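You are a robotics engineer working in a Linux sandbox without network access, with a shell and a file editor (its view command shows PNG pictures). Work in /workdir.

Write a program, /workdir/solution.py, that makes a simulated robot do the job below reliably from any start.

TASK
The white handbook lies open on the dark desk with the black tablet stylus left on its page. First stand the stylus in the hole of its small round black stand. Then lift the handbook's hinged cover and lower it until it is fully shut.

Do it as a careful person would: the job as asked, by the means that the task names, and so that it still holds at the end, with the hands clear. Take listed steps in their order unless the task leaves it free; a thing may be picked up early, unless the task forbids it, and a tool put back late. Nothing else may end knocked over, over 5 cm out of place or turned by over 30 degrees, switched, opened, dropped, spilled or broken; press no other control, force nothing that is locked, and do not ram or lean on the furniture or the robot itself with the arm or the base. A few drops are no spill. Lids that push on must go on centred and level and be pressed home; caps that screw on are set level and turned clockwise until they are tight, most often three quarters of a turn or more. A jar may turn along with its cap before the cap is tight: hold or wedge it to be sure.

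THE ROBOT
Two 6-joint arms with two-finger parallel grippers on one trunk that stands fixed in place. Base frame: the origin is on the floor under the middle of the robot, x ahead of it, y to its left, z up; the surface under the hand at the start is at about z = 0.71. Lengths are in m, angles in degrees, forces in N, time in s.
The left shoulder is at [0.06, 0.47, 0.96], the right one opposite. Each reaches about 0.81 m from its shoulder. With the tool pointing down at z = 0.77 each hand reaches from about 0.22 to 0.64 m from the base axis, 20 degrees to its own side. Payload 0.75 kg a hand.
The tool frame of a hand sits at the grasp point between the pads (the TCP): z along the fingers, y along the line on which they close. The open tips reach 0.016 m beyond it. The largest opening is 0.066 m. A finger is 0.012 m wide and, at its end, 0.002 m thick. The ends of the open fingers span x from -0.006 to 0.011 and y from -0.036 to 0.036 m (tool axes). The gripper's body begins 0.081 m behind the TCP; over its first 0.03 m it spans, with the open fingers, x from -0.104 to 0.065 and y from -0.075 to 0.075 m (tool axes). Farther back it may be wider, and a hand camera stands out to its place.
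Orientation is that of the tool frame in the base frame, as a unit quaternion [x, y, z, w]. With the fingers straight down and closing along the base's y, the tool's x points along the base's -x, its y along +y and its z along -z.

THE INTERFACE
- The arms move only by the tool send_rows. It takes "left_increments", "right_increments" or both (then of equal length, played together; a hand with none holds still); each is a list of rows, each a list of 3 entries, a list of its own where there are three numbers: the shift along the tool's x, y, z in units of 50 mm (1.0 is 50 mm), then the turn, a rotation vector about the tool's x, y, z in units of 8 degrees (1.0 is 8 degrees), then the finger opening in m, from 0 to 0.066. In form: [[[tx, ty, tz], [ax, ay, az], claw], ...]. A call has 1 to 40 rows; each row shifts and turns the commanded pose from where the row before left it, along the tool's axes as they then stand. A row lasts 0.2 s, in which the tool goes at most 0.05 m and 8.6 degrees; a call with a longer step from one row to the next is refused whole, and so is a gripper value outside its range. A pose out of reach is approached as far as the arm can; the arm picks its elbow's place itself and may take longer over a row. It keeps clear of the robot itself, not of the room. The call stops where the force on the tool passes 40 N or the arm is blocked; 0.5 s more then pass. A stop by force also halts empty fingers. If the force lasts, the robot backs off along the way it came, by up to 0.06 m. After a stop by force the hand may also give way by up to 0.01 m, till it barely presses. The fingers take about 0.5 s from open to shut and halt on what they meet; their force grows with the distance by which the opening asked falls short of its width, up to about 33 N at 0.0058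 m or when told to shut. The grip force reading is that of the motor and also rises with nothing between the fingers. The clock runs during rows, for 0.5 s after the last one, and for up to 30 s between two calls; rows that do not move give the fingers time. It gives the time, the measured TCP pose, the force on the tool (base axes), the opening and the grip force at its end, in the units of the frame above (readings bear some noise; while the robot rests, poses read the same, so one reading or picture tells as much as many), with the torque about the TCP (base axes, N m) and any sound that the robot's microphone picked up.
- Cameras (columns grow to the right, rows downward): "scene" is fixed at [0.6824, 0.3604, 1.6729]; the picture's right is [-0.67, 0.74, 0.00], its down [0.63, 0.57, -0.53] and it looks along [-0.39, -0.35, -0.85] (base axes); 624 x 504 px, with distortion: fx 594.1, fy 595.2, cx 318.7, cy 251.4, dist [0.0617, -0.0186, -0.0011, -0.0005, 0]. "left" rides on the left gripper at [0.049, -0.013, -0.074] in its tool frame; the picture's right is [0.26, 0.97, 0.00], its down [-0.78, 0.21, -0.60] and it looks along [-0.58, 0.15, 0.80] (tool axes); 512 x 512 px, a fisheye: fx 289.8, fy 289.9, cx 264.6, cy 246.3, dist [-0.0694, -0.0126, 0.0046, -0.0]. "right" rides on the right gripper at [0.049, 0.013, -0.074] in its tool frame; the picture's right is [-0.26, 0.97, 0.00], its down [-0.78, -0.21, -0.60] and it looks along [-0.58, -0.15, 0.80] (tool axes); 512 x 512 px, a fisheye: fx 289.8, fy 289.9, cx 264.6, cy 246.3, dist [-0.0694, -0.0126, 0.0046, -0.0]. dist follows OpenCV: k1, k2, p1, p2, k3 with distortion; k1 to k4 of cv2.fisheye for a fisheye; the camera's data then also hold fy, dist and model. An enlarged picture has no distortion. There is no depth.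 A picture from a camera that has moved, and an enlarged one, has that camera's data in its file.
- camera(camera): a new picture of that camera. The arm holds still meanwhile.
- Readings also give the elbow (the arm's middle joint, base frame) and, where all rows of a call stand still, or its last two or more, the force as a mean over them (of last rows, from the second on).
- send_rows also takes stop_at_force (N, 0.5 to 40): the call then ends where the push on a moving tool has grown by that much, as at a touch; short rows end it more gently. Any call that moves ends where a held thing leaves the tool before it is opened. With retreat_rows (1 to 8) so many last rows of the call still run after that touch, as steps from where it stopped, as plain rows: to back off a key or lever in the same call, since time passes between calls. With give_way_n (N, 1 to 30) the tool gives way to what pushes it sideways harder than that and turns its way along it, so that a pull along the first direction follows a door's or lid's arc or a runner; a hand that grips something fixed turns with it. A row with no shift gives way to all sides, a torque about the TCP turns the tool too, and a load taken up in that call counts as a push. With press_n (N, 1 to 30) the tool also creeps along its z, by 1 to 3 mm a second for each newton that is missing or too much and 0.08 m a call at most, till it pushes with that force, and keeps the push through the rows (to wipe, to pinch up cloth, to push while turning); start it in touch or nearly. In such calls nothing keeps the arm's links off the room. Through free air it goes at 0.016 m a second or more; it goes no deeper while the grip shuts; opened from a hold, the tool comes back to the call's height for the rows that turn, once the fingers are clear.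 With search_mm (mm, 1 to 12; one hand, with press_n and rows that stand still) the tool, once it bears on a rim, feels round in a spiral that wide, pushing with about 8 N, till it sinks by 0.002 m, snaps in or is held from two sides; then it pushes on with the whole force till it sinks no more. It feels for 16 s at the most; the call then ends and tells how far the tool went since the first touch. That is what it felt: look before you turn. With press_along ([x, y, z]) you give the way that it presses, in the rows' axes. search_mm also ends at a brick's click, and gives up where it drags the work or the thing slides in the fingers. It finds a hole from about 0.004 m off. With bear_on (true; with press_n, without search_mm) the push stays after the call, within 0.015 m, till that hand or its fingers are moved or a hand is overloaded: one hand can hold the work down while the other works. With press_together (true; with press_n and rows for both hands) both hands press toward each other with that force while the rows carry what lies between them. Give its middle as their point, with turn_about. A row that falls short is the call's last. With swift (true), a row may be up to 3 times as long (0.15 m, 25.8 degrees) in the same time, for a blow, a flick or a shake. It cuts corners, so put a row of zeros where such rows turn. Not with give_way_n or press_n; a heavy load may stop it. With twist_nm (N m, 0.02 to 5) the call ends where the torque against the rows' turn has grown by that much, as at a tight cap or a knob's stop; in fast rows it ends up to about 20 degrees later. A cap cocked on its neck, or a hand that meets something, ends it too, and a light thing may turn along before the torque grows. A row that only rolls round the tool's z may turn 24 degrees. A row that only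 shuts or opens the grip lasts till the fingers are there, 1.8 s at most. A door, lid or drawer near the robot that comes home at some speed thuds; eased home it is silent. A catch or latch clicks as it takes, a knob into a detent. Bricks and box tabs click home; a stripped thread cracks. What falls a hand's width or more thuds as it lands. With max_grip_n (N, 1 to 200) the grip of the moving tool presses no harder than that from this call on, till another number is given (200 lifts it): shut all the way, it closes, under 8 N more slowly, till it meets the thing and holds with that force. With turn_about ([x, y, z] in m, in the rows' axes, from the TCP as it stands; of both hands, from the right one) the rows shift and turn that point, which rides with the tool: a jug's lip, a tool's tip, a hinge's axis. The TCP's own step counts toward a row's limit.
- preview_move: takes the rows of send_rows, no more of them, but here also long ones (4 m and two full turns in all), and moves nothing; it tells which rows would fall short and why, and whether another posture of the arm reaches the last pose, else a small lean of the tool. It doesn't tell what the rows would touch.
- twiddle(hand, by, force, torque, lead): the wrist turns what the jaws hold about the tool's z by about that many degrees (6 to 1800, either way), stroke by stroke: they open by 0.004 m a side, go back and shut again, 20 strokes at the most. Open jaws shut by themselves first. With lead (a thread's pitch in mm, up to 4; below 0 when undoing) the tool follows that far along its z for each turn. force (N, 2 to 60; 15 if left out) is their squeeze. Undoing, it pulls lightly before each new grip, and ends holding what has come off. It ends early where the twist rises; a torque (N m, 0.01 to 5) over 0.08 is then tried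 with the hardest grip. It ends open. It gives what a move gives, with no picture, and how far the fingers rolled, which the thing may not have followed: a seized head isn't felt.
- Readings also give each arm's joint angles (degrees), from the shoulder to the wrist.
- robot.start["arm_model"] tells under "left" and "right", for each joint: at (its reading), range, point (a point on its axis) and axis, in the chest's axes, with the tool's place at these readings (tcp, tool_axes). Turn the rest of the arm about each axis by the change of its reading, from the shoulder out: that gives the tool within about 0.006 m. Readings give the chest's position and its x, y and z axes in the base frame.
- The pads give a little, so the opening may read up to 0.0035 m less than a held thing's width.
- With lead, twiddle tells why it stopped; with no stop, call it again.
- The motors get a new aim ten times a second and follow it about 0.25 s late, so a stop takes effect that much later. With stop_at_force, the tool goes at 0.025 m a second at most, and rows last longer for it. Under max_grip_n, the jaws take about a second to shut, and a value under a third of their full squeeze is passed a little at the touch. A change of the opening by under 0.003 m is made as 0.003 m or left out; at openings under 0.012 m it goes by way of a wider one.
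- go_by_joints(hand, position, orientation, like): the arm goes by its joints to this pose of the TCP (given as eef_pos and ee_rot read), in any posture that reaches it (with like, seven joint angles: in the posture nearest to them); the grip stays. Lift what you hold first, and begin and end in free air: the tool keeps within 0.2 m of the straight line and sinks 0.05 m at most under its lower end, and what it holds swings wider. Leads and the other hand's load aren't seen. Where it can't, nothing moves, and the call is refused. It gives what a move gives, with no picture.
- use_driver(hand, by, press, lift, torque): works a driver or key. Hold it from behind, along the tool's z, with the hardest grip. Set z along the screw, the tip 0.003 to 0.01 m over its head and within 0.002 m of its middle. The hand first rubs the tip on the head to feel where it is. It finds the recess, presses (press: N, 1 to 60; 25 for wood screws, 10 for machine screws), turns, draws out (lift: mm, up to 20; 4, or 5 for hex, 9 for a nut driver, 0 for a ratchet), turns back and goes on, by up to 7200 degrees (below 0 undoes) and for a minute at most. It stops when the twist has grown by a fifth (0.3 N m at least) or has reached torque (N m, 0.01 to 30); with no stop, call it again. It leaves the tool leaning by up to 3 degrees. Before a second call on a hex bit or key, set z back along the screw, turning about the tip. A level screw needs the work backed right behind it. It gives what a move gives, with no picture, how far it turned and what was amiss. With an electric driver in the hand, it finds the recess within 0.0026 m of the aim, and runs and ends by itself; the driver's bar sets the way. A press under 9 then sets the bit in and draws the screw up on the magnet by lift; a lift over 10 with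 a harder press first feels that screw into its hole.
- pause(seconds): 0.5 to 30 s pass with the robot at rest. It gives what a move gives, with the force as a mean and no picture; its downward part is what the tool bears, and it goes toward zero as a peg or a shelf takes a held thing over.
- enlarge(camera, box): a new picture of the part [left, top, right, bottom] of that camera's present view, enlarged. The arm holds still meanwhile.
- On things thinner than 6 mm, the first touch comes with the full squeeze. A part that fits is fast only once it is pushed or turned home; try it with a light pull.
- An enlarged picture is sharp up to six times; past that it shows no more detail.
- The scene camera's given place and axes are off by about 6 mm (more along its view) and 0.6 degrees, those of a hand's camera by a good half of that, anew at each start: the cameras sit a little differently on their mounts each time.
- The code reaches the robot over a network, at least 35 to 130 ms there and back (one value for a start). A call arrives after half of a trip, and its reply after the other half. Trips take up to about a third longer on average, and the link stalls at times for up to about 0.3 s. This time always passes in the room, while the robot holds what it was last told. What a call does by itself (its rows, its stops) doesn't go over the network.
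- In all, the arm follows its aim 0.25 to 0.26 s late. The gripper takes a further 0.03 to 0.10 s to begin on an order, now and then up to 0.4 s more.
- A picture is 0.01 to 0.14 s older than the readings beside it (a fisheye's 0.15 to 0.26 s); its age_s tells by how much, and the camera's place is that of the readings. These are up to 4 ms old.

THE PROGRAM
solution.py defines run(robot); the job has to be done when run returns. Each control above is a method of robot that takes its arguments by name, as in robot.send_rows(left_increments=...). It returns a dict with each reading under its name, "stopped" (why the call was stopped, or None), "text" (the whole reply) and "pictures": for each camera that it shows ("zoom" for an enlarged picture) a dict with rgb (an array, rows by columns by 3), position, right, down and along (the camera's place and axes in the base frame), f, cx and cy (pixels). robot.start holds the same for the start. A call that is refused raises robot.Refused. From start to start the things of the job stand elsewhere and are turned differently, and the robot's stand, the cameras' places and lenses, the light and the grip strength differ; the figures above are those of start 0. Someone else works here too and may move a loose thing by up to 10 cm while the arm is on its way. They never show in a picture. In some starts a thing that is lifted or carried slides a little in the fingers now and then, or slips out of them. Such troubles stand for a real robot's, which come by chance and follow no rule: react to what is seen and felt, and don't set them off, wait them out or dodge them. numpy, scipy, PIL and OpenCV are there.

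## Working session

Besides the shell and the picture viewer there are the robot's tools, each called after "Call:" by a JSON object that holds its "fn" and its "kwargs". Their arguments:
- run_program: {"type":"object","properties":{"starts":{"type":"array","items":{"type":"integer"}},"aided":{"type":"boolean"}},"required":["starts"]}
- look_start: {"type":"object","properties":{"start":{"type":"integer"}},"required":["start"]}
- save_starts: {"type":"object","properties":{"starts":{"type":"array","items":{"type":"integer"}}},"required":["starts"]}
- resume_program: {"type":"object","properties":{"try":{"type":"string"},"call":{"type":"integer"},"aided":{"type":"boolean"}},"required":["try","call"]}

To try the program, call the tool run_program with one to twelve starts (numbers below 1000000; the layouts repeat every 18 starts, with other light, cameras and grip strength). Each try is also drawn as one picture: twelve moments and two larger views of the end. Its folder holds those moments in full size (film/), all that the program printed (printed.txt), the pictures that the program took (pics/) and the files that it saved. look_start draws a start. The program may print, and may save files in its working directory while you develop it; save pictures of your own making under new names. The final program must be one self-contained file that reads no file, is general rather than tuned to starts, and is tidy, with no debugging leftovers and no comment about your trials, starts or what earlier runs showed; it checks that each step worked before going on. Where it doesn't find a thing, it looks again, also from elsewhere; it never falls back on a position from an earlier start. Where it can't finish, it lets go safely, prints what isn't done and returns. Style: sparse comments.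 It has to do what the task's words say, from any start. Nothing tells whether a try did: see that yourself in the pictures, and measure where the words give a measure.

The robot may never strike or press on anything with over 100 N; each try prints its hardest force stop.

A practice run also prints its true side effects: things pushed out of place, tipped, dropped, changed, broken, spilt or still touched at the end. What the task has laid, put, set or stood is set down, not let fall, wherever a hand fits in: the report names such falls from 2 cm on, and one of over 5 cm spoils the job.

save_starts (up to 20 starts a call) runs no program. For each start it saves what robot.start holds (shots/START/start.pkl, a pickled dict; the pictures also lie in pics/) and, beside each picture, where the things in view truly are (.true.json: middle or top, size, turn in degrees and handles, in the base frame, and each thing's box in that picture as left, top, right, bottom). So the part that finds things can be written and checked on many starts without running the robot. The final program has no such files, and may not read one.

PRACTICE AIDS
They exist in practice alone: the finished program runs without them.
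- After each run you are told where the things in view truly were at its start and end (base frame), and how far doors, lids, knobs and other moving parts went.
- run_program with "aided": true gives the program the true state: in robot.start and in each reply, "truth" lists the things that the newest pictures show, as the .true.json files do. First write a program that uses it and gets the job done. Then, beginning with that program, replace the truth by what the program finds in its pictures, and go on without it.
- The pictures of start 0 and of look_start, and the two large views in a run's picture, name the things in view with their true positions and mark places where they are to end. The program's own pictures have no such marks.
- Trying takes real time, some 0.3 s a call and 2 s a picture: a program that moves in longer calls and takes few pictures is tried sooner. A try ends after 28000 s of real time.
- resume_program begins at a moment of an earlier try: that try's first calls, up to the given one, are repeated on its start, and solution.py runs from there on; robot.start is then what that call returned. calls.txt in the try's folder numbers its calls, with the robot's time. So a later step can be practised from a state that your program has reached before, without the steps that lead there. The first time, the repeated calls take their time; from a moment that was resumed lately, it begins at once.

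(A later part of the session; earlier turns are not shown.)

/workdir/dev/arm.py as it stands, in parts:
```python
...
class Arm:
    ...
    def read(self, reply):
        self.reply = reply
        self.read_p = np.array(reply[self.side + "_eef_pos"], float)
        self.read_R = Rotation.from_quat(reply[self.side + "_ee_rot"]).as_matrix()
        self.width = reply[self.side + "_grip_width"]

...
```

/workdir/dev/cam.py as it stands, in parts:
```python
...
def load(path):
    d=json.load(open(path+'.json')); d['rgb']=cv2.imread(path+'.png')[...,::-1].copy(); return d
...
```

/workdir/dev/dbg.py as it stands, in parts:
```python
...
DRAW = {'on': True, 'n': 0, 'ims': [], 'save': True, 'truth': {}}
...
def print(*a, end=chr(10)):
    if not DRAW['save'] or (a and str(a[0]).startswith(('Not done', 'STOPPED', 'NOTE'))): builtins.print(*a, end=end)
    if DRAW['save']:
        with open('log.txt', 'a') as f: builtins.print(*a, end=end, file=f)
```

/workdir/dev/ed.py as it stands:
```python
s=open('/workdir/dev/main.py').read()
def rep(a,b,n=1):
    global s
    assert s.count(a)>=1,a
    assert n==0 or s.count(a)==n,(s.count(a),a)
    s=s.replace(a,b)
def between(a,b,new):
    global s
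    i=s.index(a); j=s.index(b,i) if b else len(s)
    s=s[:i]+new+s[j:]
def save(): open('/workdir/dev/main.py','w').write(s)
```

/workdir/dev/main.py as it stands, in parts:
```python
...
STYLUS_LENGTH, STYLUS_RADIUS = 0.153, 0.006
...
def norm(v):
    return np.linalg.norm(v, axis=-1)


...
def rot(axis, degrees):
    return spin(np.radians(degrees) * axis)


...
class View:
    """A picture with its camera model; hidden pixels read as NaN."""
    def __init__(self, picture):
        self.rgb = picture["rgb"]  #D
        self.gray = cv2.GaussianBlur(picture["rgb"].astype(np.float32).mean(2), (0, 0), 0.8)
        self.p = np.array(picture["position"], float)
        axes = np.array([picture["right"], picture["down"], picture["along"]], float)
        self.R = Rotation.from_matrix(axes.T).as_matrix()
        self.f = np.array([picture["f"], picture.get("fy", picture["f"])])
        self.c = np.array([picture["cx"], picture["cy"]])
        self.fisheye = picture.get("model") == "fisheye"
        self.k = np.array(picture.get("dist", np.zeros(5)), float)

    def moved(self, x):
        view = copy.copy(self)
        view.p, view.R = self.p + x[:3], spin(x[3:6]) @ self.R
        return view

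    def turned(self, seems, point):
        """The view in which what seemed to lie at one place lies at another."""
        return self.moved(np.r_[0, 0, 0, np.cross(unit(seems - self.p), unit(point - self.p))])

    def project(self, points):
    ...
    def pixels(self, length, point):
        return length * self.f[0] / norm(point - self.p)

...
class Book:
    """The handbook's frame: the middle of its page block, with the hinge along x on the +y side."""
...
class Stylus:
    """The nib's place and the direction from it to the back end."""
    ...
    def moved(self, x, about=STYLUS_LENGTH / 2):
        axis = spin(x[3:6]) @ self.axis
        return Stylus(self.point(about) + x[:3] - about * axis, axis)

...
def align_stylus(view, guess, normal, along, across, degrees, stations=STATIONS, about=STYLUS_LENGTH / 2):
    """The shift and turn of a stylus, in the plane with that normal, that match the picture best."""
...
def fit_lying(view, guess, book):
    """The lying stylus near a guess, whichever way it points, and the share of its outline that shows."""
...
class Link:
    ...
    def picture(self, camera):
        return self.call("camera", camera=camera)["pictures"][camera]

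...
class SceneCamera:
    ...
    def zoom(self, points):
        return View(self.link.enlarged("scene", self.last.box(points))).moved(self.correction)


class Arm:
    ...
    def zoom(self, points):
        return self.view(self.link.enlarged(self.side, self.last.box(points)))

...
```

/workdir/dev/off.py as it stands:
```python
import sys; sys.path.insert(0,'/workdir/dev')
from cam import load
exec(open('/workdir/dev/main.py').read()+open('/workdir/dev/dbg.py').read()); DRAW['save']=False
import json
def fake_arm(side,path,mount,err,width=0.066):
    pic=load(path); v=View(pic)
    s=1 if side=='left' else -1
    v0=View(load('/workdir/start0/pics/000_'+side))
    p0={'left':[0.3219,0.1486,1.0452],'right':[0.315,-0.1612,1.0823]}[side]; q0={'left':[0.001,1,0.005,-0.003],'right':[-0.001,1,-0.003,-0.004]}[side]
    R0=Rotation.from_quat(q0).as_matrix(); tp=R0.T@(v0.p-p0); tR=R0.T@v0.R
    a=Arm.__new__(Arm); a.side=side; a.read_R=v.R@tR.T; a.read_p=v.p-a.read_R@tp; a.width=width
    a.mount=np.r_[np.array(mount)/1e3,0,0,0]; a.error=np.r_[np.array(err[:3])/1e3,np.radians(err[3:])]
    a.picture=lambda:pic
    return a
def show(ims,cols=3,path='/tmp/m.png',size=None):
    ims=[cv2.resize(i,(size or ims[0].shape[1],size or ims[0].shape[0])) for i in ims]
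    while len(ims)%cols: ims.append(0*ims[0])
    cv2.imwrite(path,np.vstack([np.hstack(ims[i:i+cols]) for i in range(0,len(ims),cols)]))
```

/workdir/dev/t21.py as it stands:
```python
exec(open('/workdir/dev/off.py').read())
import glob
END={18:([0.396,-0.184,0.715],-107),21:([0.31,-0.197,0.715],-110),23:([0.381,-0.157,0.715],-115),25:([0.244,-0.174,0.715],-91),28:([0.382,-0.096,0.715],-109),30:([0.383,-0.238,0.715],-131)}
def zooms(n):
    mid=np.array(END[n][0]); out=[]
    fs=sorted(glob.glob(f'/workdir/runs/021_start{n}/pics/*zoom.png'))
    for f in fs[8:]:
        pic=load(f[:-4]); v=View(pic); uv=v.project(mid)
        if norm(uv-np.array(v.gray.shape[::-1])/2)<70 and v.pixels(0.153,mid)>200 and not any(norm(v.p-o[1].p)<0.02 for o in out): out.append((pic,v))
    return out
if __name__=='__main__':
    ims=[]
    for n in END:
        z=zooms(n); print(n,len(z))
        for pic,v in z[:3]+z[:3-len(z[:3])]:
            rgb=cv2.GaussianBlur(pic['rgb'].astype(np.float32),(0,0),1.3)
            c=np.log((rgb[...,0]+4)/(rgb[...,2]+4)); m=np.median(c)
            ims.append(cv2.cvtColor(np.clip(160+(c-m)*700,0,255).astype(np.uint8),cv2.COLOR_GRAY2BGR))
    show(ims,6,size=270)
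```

View /tmp/m.png

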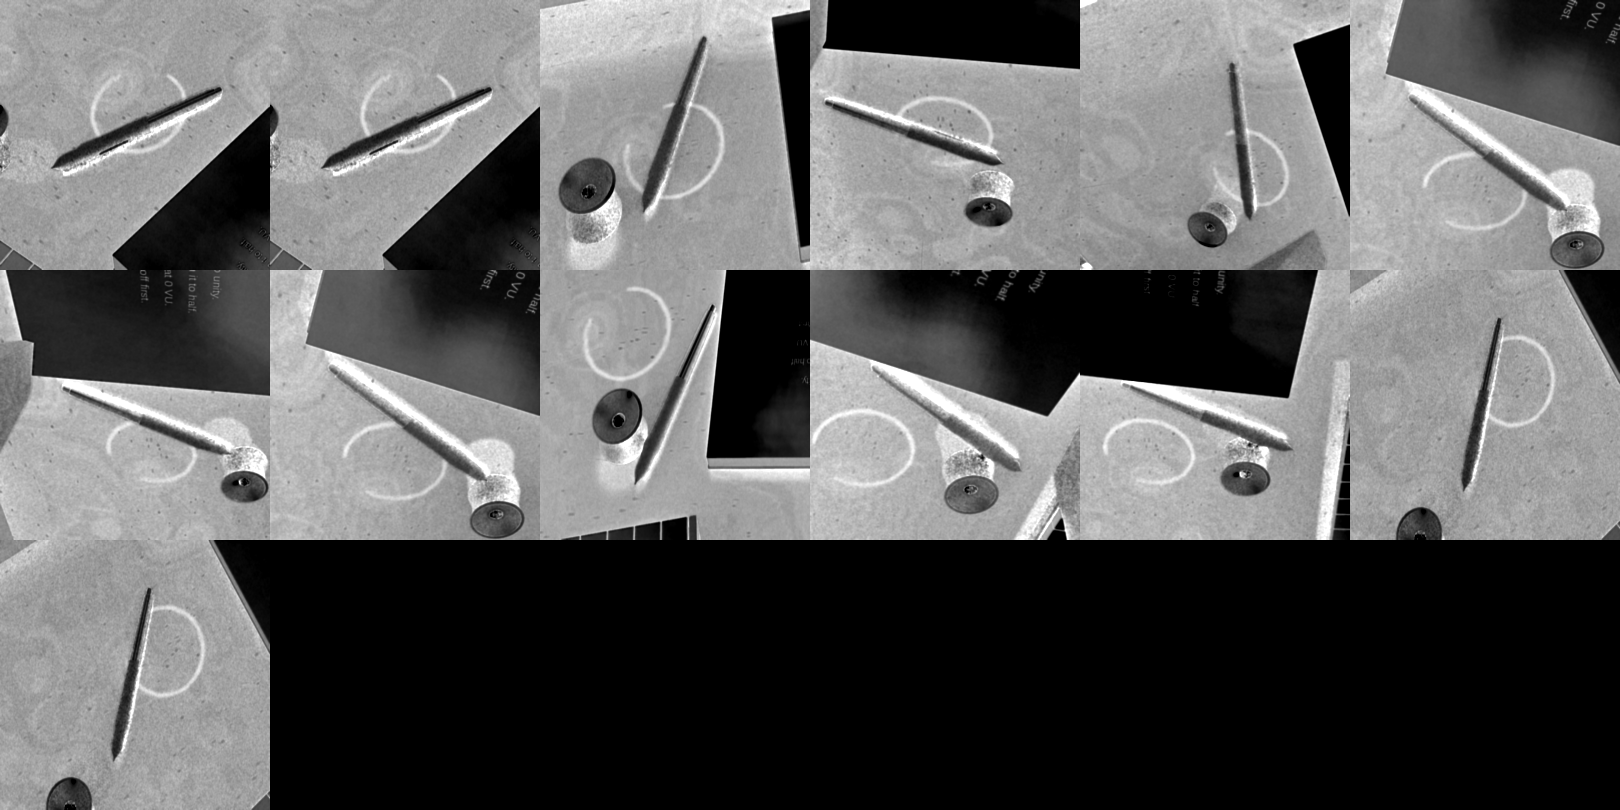

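```bash
cd /workdir && cat > /tmp/e.py <<'EOF'
exec(open('/workdir/dev/ed.py').read())
rep('''        self.p = np.array(picture["position"], float)
''','''        red, _, blue = cv2.split(cv2.GaussianBlur(picture["rgb"].astype(np.float32), (0, 0), 1.2) + 8)
        self.warmth = red / blue / np.median(red / blue)
        self.p = np.array(picture["position"], float)
''')
rep('''    def turned(self, seems, point):''','''    def tinted(self):
        """The view with neutral greys darkened, so that the stylus's lit side stands out from the brown desk."""
        view = copy.copy(self)
        view.gray = self.gray * np.clip(self.warmth ** KK, 0.3, 2)
        return view

    def turned(self, seems, point):''')
save()
EOF
python3 /tmp/e.py; cat > dev/t22.py <<'EOF'
exec(open('/workdir/dev/t21.py').read().split("if __name__")[0])
import io,contextlib
def zooms(n):
    mid=np.array(END[n][0]); out=[]
    fs=sorted(glob.glob(f'/workdir/runs/021_start{n}/pics/*zoom.png'))
    for f in fs[8:]:
        pic=load(f[:-4]); v=View(pic); uv=v.project(mid); d=norm(uv-np.array(v.gray.shape[::-1])/2)
        if d<130 and 200<v.pixels(0.153,mid)<520: out.append((d,pic,v))
    res=[]
    for d,pic,v in sorted(out,key=lambda o:o[0]):
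        if not any(norm(v.p-o[1].p)<0.02 for o in res): res.append((pic,v))
    return res
ims=[]
for n in END:
    T={t['name']:t for t in json.load(open(f'/workdir/shots/{n%18}/pics/000_scene.true.json'))['things']}
    b=T['handbook']; book=Book(b['centre'][0],b['centre'][1],b['yaw']+90)
    ax=rot(Z,END[n][1]+90)@-X; true=Stylus(np.array(END[n][0])+0.001*Z-STYLUS_LENGTH/2*ax,ax)
    for pic,v in zooms(n):
        KK=3; g=true.moved(align_stylus(v.tinted(),true,Z,0.03,0.03,6))
        row=[]
        for KK in (0,2,3,4,5):
            DRAW['ims']=[]; o=io.StringIO()
            with contextlib.redirect_stdout(o): s,sc=fit_lying(v.tinted(),g,book)
            row.append('%.2f%s'%(sc,'' if s.axis@ax>0 else 'F'))
            if KK==3: ims.append(DRAW['ims'][0 if s.axis@ax>0 else 1]); row.append('('+' '.join(x.split(')')[0] for x in [y.split(', ')[-1] for y in o.getvalue().split('), (')])+')')
        print(n,v.p*1e3,' '.join(row))
show(ims[:18],6,size=290)
EOF
python3 dev/t22.py
```

```text
18 [1005.5  641.8 1751.2] 0.42 0.34 0.30F (0.28 0.3) 0.30F 0.30F
18 [ 438.3  160.7 1064.8] 0.32F 0.31 0.49 (0.49 0.31) 0.53 0.62
18 [ 287.7  111.2 1075.6] 0.38F 0.42F 0.43F (0.27 0.43) 0.42F 0.39F
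18 [ 327.6  -47.5 1093.3] 0.36F 0.39F 0.35F (0.3 0.35) 0.68 0.84
21 [ 939.6 -121.  1416. ] 0.30F 0.32F 0.68 (0.68 0.31) 0.72 0.80
21 [ 393.1  166.2 1063.8] 0.34F 0.38F 0.36 (0.36 0.3) 0.54 0.58
21 [ 261.1  -37.2 1072.5] 0.45F 0.35F 0.36F (0.28 0.36) 0.51F 0.57
21 [ 245.9  116.3 1075.3] 0.46F 0.36F 0.38F (0.19 0.38) 0.47 0.53
23 [ 287.9  104.7 1071.7] 0.31F 0.31F 0.31F (0.27 0.31) 0.34 0.51
23 [ 437.4  159.1 1066.3] 0.49 0.41F 0.31F (0.27 0.31) 0.35F 0.53
23 [ 329.6  -51.3 1097. ] 0.31 0.55 0.50 (0.5 0.42) 0.70 0.62
25 [ 244.3  110.2 1071.6] 0.36F 0.26F 0.32F (0.24 0.32) 0.26F 0.32F
28 [ 850.3   94.5 1542.4] 0.32 0.26 0.30 (0.3 0.27) 0.27F 0.27
28 [ 227.4  158.3 1071.5] 0.39 0.31 0.42 (0.42 0.35) 0.34F 0.30F
28 [ 379.   210.6 1065.3] 0.24 0.30 0.43F (0.28 0.43) 0.45F 0.36
30 [ 954.4 -418.  1938.4] 0.38F 0.46F 0.70 (0.7 0.42) 0.72 0.68
30 [ 439.1  164.8 1066.7] 0.41F 0.45 0.31 (0.31 0.26) 0.38F 0.36F
30 [ 295.1  115.5 1076. ] 0.41F 0.41F 0.34F (0.26 0.34) 0.35F 0.34F
```

View /tmp/m.png

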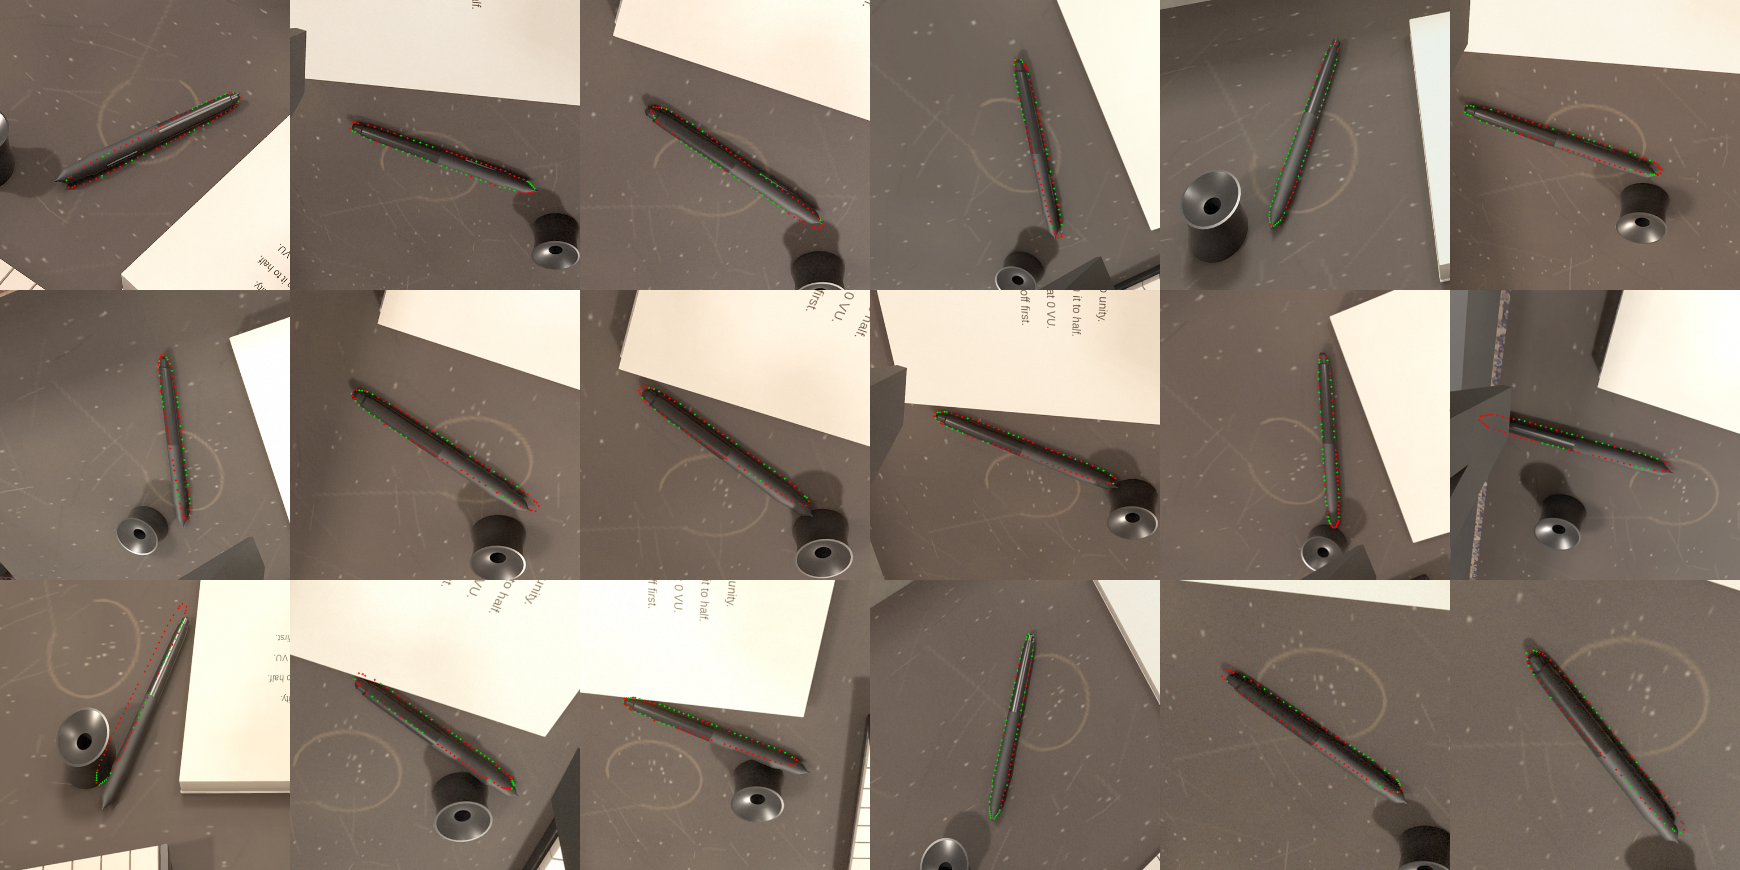

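```bash
cd /workdir && wc -l dev/main.py && sed -n 1,420p dev/main.py
```

```text
1217 dev/main.py
"""Stands the stylus in its stand, then shuts the handbook."""
import copy
import itertools
import pickle  #D

import cv2
import numpy as np
from scipy.optimize import least_squares
from scipy.spatial.transform import Rotation

X, Y, Z = np.eye(3)
DOWN = np.diag([-1.0, 1.0, -1.0])

DESK = 0.71
PAGE = DESK + 0.0135
BOOK_WIDTH, BOOK_LENGTH = 0.2, 0.22
HINGE = np.array([0, BOOK_LENGTH / 2, PAGE + 0.002])
COVER_OPEN = 170.0
STAND_TOP, HOLE_BOTTOM = DESK + 0.03, DESK + 0.0035
STYLUS_LENGTH, STYLUS_RADIUS = 0.153, 0.006
# Distances from the nib, and the radii there.
STYLUS_SHAPE = np.array([[0, 4, 5, 11, 15, 26, 32, 50, 70, 86, 87, 130, 145, 146, 151.5, 153],
                         [0.4, 0.7, 1.4, 4.5, 5.3, 5.4, 6.6, 6.2, 6.0, 5.9, 5.4, 5.4, 4.5, 3.3, 3.2, 1.7]]) / 1000
STATIONS = np.r_[5:14:1.5, 16:84:4, 91:144:5, 148, 150, 152.3] / 1000

SIDES = ("left", "right")
SHOULDERS = {"left": np.array([0.06, 0.47, 0.96]), "right": np.array([0.06, -0.47, 0.96])}
UPPER_ARM, FOREARM, HAND, STRETCH = 0.3059, 0.3, 0.2, 0.592
OPEN = 0.066
PAD = np.array([0.006, 0, 0.0115])
FINGERTIP = np.array([0.005, OPEN / 2, 0.016])
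GRIPPER_BOXES = np.array([[[-0.012, -0.045, -0.03], [0.02, 0.045, 0.016]],
                          [[-0.028, -0.058, -0.081], [0.028, 0.058, -0.03]],
                          [[-0.033, -0.075, -0.11], [0.033, 0.075, -0.081]],
                          [[0.033, -0.025, -0.095], [0.065, 0.025, -0.074]],
                          [[-0.104, -0.024, -0.145], [-0.03, 0.024, -0.105]],
                          [[-0.035, -0.04, -0.235], [0.035, 0.04, -0.11]]])
TRAVEL = 1.0


class Unfinished(Exception):
    pass


def norm(v):
    return np.linalg.norm(v, axis=-1)


def unit(v):
    return v / (norm(v)[..., None] + 1e-12)


def clipped(v, limit):
    return unit(v) * min(norm(v), limit)


def spin(vector):
    return cv2.Rodrigues(np.asarray(vector, float))[0]


def rot(axis, degrees):
    return spin(np.radians(degrees) * axis)


def turn_between(R0, R1):
    return Rotation.from_matrix(R1 @ R0.T).as_rotvec()


def bearing(v):
    return np.degrees(np.arctan2(v[1], v[0]))


def at_height(p, z):
    return np.array([p[0], p[1], z])


def grid(*axes):
    return np.array(list(itertools.product(*axes)), float)


def steps(limit, step):
    return np.arange(-limit, limit + step / 2, step)


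PLATFORM = np.concatenate([grid([0.178], steps(0.6, 0.015), [0.775, 0.795, 0.815, 0.835]),
                           grid([0.1, 0.125, 0.15], steps(0.6, 0.03), [0.835])])


# ---------------------------------------------------------------- pictures

class View:
    """A picture with its camera model; hidden pixels read as NaN."""

    def __init__(self, picture):
        self.rgb = picture["rgb"]  #D
        self.gray = cv2.GaussianBlur(picture["rgb"].astype(np.float32).mean(2), (0, 0), 0.8)
        red, _, blue = cv2.split(cv2.GaussianBlur(picture["rgb"].astype(np.float32), (0, 0), 1.2) + 8)
        self.warmth = red / blue / np.median(red / blue)
        self.p = np.array(picture["position"], float)
        axes = np.array([picture["right"], picture["down"], picture["along"]], float)
        self.R = Rotation.from_matrix(axes.T).as_matrix()
        self.f = np.array([picture["f"], picture.get("fy", picture["f"])])
        self.c = np.array([picture["cx"], picture["cy"]])
        self.fisheye = picture.get("model") == "fisheye"
        self.k = np.array(picture.get("dist", np.zeros(5)), float)

    def moved(self, x):
        view = copy.copy(self)
        view.p, view.R = self.p + x[:3], spin(x[3:6]) @ self.R
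        return view

    def tinted(self):
        """The view with neutral greys darkened, so that the stylus's lit side stands out from the brown desk."""
        view = copy.copy(self)
        view.gray = self.gray * np.clip(self.warmth ** KK, 0.3, 2)
        return view

    def turned(self, seems, point):
        """The view in which what seemed to lie at one place lies at another."""
        return self.moved(np.r_[0, 0, 0, np.cross(unit(seems - self.p), unit(point - self.p))])

    def project(self, points):
        q, k = (points - self.p) @ self.R, self.k
        if self.fisheye:
            r = np.hypot(q[..., 0], q[..., 1]) + 1e-12
            t = np.minimum(np.arctan2(r, q[..., 2]), 1.6)
            m = q[..., :2] * (t * np.polyval([k[3], k[2], k[1], k[0], 1], t * t) / r)[..., None]
        else:
            m = q[..., :2] / np.maximum(q[..., 2:], 1e-3)
            r2 = np.minimum((m * m).sum(-1, keepdims=True), 2.0)
            m = m * (np.polyval([k[4], k[1], k[0], 1], r2) + 2 * m @ k[[3, 2], None]) + r2 * k[[3, 2]]
        return m * self.f + self.c

    def pixels(self, length, point):
        return length * self.f[0] / norm(point - self.p)

    def box(self, points):
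        """The part of the picture to enlarge so that the points are in it."""
        size, uv = np.array(self.gray.shape[::-1]), self.project(points)
        half = size / 2 * np.clip((np.ptp(uv, axis=0) / size).max(), 1 / 6, 0.9)
        middle = np.clip((uv.min(0) + uv.max(0)) / 2, half, size - half)
        return np.r_[middle - half, middle + half].astype(int).tolist()

    def sample(self, uv):
        h, w = self.gray.shape
        u, v = uv[..., 0], uv[..., 1]
        inside = (u >= 0) & (v >= 0) & (u < w - 1) & (v < h - 1)
        u, v = np.where(inside, u, 0), np.where(inside, v, 0)
        i, j = v.astype(int), u.astype(int)
        a, b, g = v - i, u - j, self.gray
        value = (1 - a) * ((1 - b) * g[i, j] + b * g[i, j + 1]) + a * ((1 - b) * g[i + 1, j] + b * g[i + 1, j + 1])
        return np.where(inside, value, np.nan)

    def trace(self, outline):
        """Pixels of an outline and their normals toward the bright side."""
        point = outline[..., 0, :]
        uv = self.project(point)
        along = self.project(point + 1e-4 * outline[..., 1, :]) - uv
        bright = self.project(point + 1e-4 * outline[..., 2, :]) - uv
        normal = unit(along[..., ::-1] * [1, -1])
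        return uv, normal * np.sign((normal * bright).sum(-1, keepdims=True))

    def contrast(self, uv, normal, gap):
        return np.log((self.sample(uv + gap * normal) + 10) / (self.sample(uv - gap * normal) + 10))

    def score(self, outline, gap, cap):
        """From -1 to 1: how well the picture is dark on the outline's one side and bright on its other."""
        return np.nan_to_num(np.clip(self.contrast(*self.trace(outline), gap), -cap, cap)).mean(-1) / cap

    def edges(self, outline, reach, least):
        """The strongest dark-to-bright step within reach pixels of each outline point."""
        uv, normal = self.trace(outline)
        offsets = steps(reach + 1.5, 0.5)
        profile = self.sample(uv[:, None] + offsets[:, None] * normal[:, None])
        rise = np.nan_to_num(profile[:, 4:] - profile[:, :-4])
        best = 1 + (rise * np.exp(-0.3 * (offsets[2:-2] / reach) ** 2))[:, 1:-1].argmax(1)
        a, b, c = (rise[np.arange(len(uv)), best + i] for i in (-1, 0, 1))
        shift = offsets[2 + best] + 0.25 * np.clip((c - a) / np.maximum(2 * b - a - c, 1e-6), -1, 1)
        found = uv + shift[:, None] * normal
        return found, normal, (b >= a) & (b >= c) & (self.contrast(found, normal, 2.0) > least)


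def fit(model, x, sigma, reaches, least):
    """Fits model(x) -> [(view, outline)] to the pictures' edges under a prior of zero mean.

    Returns x and, for each outline, which of its points lie on an edge.
    """
    x, sigma = np.array(x, float), np.array(sigma, float)
    for reach in reaches:
        hits = [view.edges(outline, reach, least) for view, outline in model(x)]
        usable = np.concatenate([hit[2] for hit in hits])

        def misses(x):
            return np.concatenate([((view.project(outline[:, 0]) - found) * normal).sum(1)
                                   for (view, outline), (found, normal, _) in zip(model(x), hits)])

        miss = misses(x)
        slopes = np.stack([(misses(x + 0.01 * d) - miss) / 0.01 for d in np.diag(sigma)], 1)
        step, scale = np.zeros(len(x)), max(reach / 4, 0.7)
        for _ in range(6):
            weight = usable / (1 + ((miss + slopes @ step) / (1.5 * scale)) ** 2) ** 2 / (1.5 * scale) ** 2
            step = -np.linalg.solve(slopes.T @ (slopes * weight[:, None]) + np.eye(len(x)),
                                    slopes.T @ (weight * miss) + x / sigma)
        x = x + step * sigma
    seen = np.split(usable & (np.abs(misses(x)) < 1.3), np.cumsum([len(hit[2]) for hit in hits])[:-1])
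    draw(model(x), seen)  #D
    return x, seen


# An outline has one row for each point: the point, the way along the edge, the way to its bright side.

def edge(a, b, bright, n):
    a, b = np.asarray(a, float), np.asarray(b, float)
    points = a + ((np.arange(n) + 1) / (n + 1))[:, None] * (b - a)
    return np.stack([points, np.tile(b - a, (n, 1)), np.tile(bright, (n, 1))], 1)


def circle(radius, height, bright, angles):
    out = np.stack([np.cos(angles), np.sin(angles), 0 * angles], 1)
    return np.stack([radius * out + height * Z, np.cross(Z, out), bright * out], 1)


def shifted(outline, shifts):
    return outline + np.asarray(shifts)[..., None, None, :] * [[1], [0], [0]]


def finger_outline(opening):
    corners = np.array([[0.0157, 0.0128, -0.014], [0.0093, 0.0001, 0.016],
                        [-0.0003, -0.0002, 0.016], [-0.0108, 0.0025, -0.014]]) + opening / 2 * Y
    one = np.concatenate([edge(corners[0], corners[1], X + Z, 14), edge(corners[1], corners[2], -Y, 4),
                          edge(corners[2], corners[3], -Y, 14)])
    return np.concatenate([one, one * [1, -1, 1]])


def hide_gripper(view, opening):
    """Blanks the fingers and the lens's rim; the view is in the tool frame."""
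    finger = np.array([[0.0095, 0, 0.016], [-0.001, 0, 0.016], [0.026, 0.024, -0.05], [0.026, 0.005, -0.05],
                       [-0.027, 0.005, -0.058], [-0.027, 0.025, -0.058], [0.028, 0.026, -0.075],
                       [0.028, 0.005, -0.075], [-0.027, 0.005, -0.08], [-0.027, 0.025, -0.08]]) + opening / 2 * Y
    mask = np.zeros(view.gray.shape, np.uint8)
    t = np.linspace(0, 1, 9)[:, None, None, None]
    for side in (1, -1):
        points = (t * finger + (1 - t) * finger[:, None]).reshape(-1, 3) * [1, side, 1]
        if not view.fisheye:
            points = points[(points - view.p) @ view.R[:, 2] > 0.01]
        if len(points):
            cv2.fillConvexPoly(mask, cv2.convexHull(view.project(points).astype(np.int32)), 1)
    mask = cv2.dilate(mask, np.ones((7, 7), np.uint8)) > 0
    if view.fisheye:
        v, u = np.indices(mask.shape)
        mask |= np.hypot(u - view.c[0], v - view.c[1]) > 0.96 * view.f[0]
    view.gray = np.where(mask, np.nan, view.gray)


def peaks(scores, count, radius):
    scores = scores.copy()
    for _ in range(count):
        i, j = np.unravel_index(scores.argmax(), scores.shape)
        yield i, j
        scores[max(i - radius, 0):i + radius + 1, max(j - radius, 0):j + radius + 1] = -9


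# ---------------------------------------------------------------- the things

class Book:
    """The handbook's frame: the middle of its page block, with the hinge along x on the +y side."""

    def __init__(self, x, y, yaw):
        self.pose, self.p, self.R = np.array([x, y, yaw]), np.array([x, y, 0]), rot(Z, yaw)

    def point(self, local):
        return self.p + self.R @ local

    def placed(self, outline):
        return shifted(outline @ self.R.T, self.p)

    def page(self, n=24):
        w, h = BOOK_WIDTH / 2 - 0.0005, BOOK_LENGTH / 2
        return self.placed(np.concatenate([edge([-w, -h, PAGE], [w, -h, PAGE], Y, n),
                                           edge([-w, -h, PAGE], [-w, h, PAGE], X, n),
                                           edge([w, -h, PAGE], [w, h, PAGE], -X, n)]))

    def cover(self, angle=COVER_OPEN, n=24):
        w, out = BOOK_WIDTH / 2 * X, rot(X, -angle) @ -Y
        end = HINGE + BOOK_LENGTH * out
        return self.placed(np.concatenate([edge(HINGE - w, end - w, X, n), edge(HINGE + w, end + w, -X, n),
                                           edge(end - w, end + w, -out, n)]))

    def spine(self, n=24):
        return self.placed(edge(HINGE - BOOK_WIDTH / 2 * X, HINGE + BOOK_WIDTH / 2 * X, -Y, n))

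    def outline(self, n=24):
        return np.concatenate([self.page(n), self.cover(COVER_OPEN, n)])

    def top(self, point):
        """The height of what lies under a point."""
        x, y, _ = self.R.T @ (point - self.p)
        if abs(x) > BOOK_WIDTH / 2 or not -BOOK_LENGTH / 2 < y < 1.5 * BOOK_LENGTH:
            return DESK
        return PAGE if y < HINGE[1] else HINGE[2] - (y - HINGE[1]) * np.tan(np.radians(COVER_OPEN))


def search_book(view, around, reach):
    shifts = around + grid(steps(reach, 0.01), steps(reach, 0.01), [0])
    gap = view.pixels(0.012, at_height(around, PAGE))
    trials = [(yaw, view.score(shifted(Book(0, 0, yaw).outline(8), shifts), gap, 0.8)) for yaw in steps(40, 5)]
    yaw, scores = max(trials, key=lambda trial: trial[1].max())
    return np.r_[shifts[scores.argmax(), :2], yaw]


class Stylus:
    """The nib's place and the direction from it to the back end."""

    def __init__(self, nib, axis):
        self.nib, self.axis = nib, unit(axis)
        self.middle = self.point(STYLUS_LENGTH / 2)

    def point(self, s):
        return self.nib + np.multiply.outer(s, self.axis)

    def moved(self, x, about=STYLUS_LENGTH / 2):
        axis = spin(x[3:6]) @ self.axis
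        return Stylus(self.point(about) + x[:3] - about * axis, axis)

    def carried(self, p, R):
        return Stylus(p + R @ self.nib, R @ self.axis)

    def seen_from(self, p, R):
        return self.carried(-R.T @ p, R.T)

    def flipped(self):
        return Stylus(self.point(STYLUS_LENGTH), -self.axis)

    def outline(self, view, stations=STATIONS):
        s = stations[:, None]
        radius = np.interp(s, *STYLUS_SHAPE)
        slope = (np.interp(s + 3e-4, *STYLUS_SHAPE) - np.interp(s - 3e-4, *STYLUS_SHAPE)) / 6e-4
        centre = self.point(stations)
        sight = view.p - centre
        height = sight @ self.axis[:, None]
        toward = sight - height * self.axis
        cos = np.clip((radius + slope * height) / norm(toward)[:, None], -0.99, 0.99)
        sides = []
        for sign in (1, -1):
            out = cos * unit(toward) + sign * np.sqrt(1 - cos ** 2) * np.cross(self.axis, unit(toward))
            normal = out - slope * self.axis
            sides.append(np.stack([centre + radius * out, np.cross(normal, unit(sight)), normal], 1))
        return np.concatenate(sides)


def stylus_candidates(view, book, count=4):
    """Long dark streaks on the desk or the book, best first."""
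    cell = 0.002
    xs, ys = book.p[0] + np.arange(-0.2, 0.2, cell), book.p[1] + np.arange(-0.5, 0.36, cell)
    plane = np.stack(np.broadcast_arrays(xs[:, None], ys, PAGE + STYLUS_RADIUS), -1)
    shade = np.log(view.sample(view.project(plane)) + 10).astype(np.float32)
    yaws, scores = np.arange(0, 180, 4), []
    for yaw in yaws:
        d = rot(Z, yaw)[:2, 0]
        side = np.round(0.011 / cell * np.array([-d[1], d[0]])).astype(int)
        ridge = np.minimum(np.roll(shade, side, (0, 1)), np.roll(shade, -side, (0, 1))) - shade
        ridge = np.nan_to_num(np.clip(ridge, -0.3, 0.3) + 0.1 * np.clip(ridge, 0, 1))
        line = np.zeros((75, 75), np.float32)
        line[tuple(np.round(37 + np.outer(d, steps(35, 0.5))).astype(int))] = 1
        scores.append(cv2.filter2D(ridge, -1, line / line.sum(), borderType=cv2.BORDER_CONSTANT))
    scores = np.array(scores)
    for i, j in peaks(scores.max(0), count, 15):
        sight = plane[i, j] - view.p
        middle = view.p + sight * (book.top(plane[i, j]) + STYLUS_RADIUS - view.p[2]) / sight[2]
        axis = rot(Z, yaws[scores[:, i, j].argmax()]) @ X
        yield Stylus(middle - STYLUS_LENGTH / 2 * axis, axis)


def lying_sigma(stylus, book):
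    """How far a lying stylus may be from a guess: little in height where it lies flat."""
    flat = book.top(stylus.middle) == PAGE or all(book.top(p) == DESK for p in stylus.point(np.r_[0, 0.04, 0.11, 0.153]))
    return [0.01, 0.01, 0.0004, 0.008, 0.008, 0.1] if flat else [0.01, 0.01, 0.005, 0.08, 0.08, 0.1]


def align_stylus(view, guess, normal, along, across, degrees, stations=STATIONS, about=STYLUS_LENGTH / 2):
    """The shift and turn of a stylus, in the plane with that normal, that match the picture best."""
    shifts = grid(steps(along, 0.002), steps(across, 0.001)) @ [guess.axis, unit(np.cross(normal, guess.axis))]
    gap, cap = np.clip(view.pixels(0.0015, guess.middle), 2, 7), 0.8 if normal @ Z > 0.9 else 0.4
    trials = []
    for turn in np.radians(steps(degrees, 1))[:, None] * normal:
        outline = guess.moved(np.r_[0, 0, 0, turn], about).outline(view, stations)
        trials.append((turn, view.score(shifted(outline, shifts), gap, cap) - 30 * norm(shifts) ** 2))
    turn, scores = max(trials, key=lambda trial: trial[1].max())
    return np.r_[shifts[scores.argmax()], turn]


def fit_lying(view, guess, book):
    """The lying stylus near a guess, whichever way it points, and the share of its outline that shows."""
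    results = []
    for trial in (guess, guess.flipped()):
        trial = trial.moved(align_stylus(view, trial, Z, 0.02, 0.008, 4))
        x, (seen,) = fit(lambda x: [(view, trial.moved(x).outline(view))], np.zeros(6),
                         lying_sigma(trial, book), (6, 4, 3, 2, 2), 0.1)
        results.append((trial.moved(x), seen.mean()))
    print('   lying', [(r.middle * 1e3, round(bearing(-r.axis)), round(s, 2)) for r, s in results])  #D
    return max(results, key=lambda result: result[1])


def stand_outline(view, centre):
    """The hole (first 24 points), the bright rim and the foot."""
    around = np.linspace(0, 2 * np.pi, 24, endpoint=False)
    front = np.radians(bearing(view.p - centre)) + np.linspace(-1.5, 1.5, 16)
    return shifted(np.concatenate([circle(0.006, STAND_TOP - 0.0066, 1, around), circle(0.0194, STAND_TOP, 1, around),
                                   circle(0.021, STAND_TOP, -1, around), circle(0.0216, DESK, 1, front)]),
                   centre - DESK * Z)


def stand_scores(view, centre, shifts):
    outline, mm = stand_outline(view, centre), view.pixels(0.001, centre)
    return (view.score(shifted(outline[:24:2], shifts), 2.5 * mm, 0.7)
            + view.score(shifted(outline[1:24:2], shifts), max(0.8 * mm, 1), 0.7) / 2
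            + view.score(shifted(outline[72::2], shifts), 3 * mm, 0.4)
            + view.score(shifted(outline[24:72:2], shifts), max(0.8 * mm, 1), 0.25))
```

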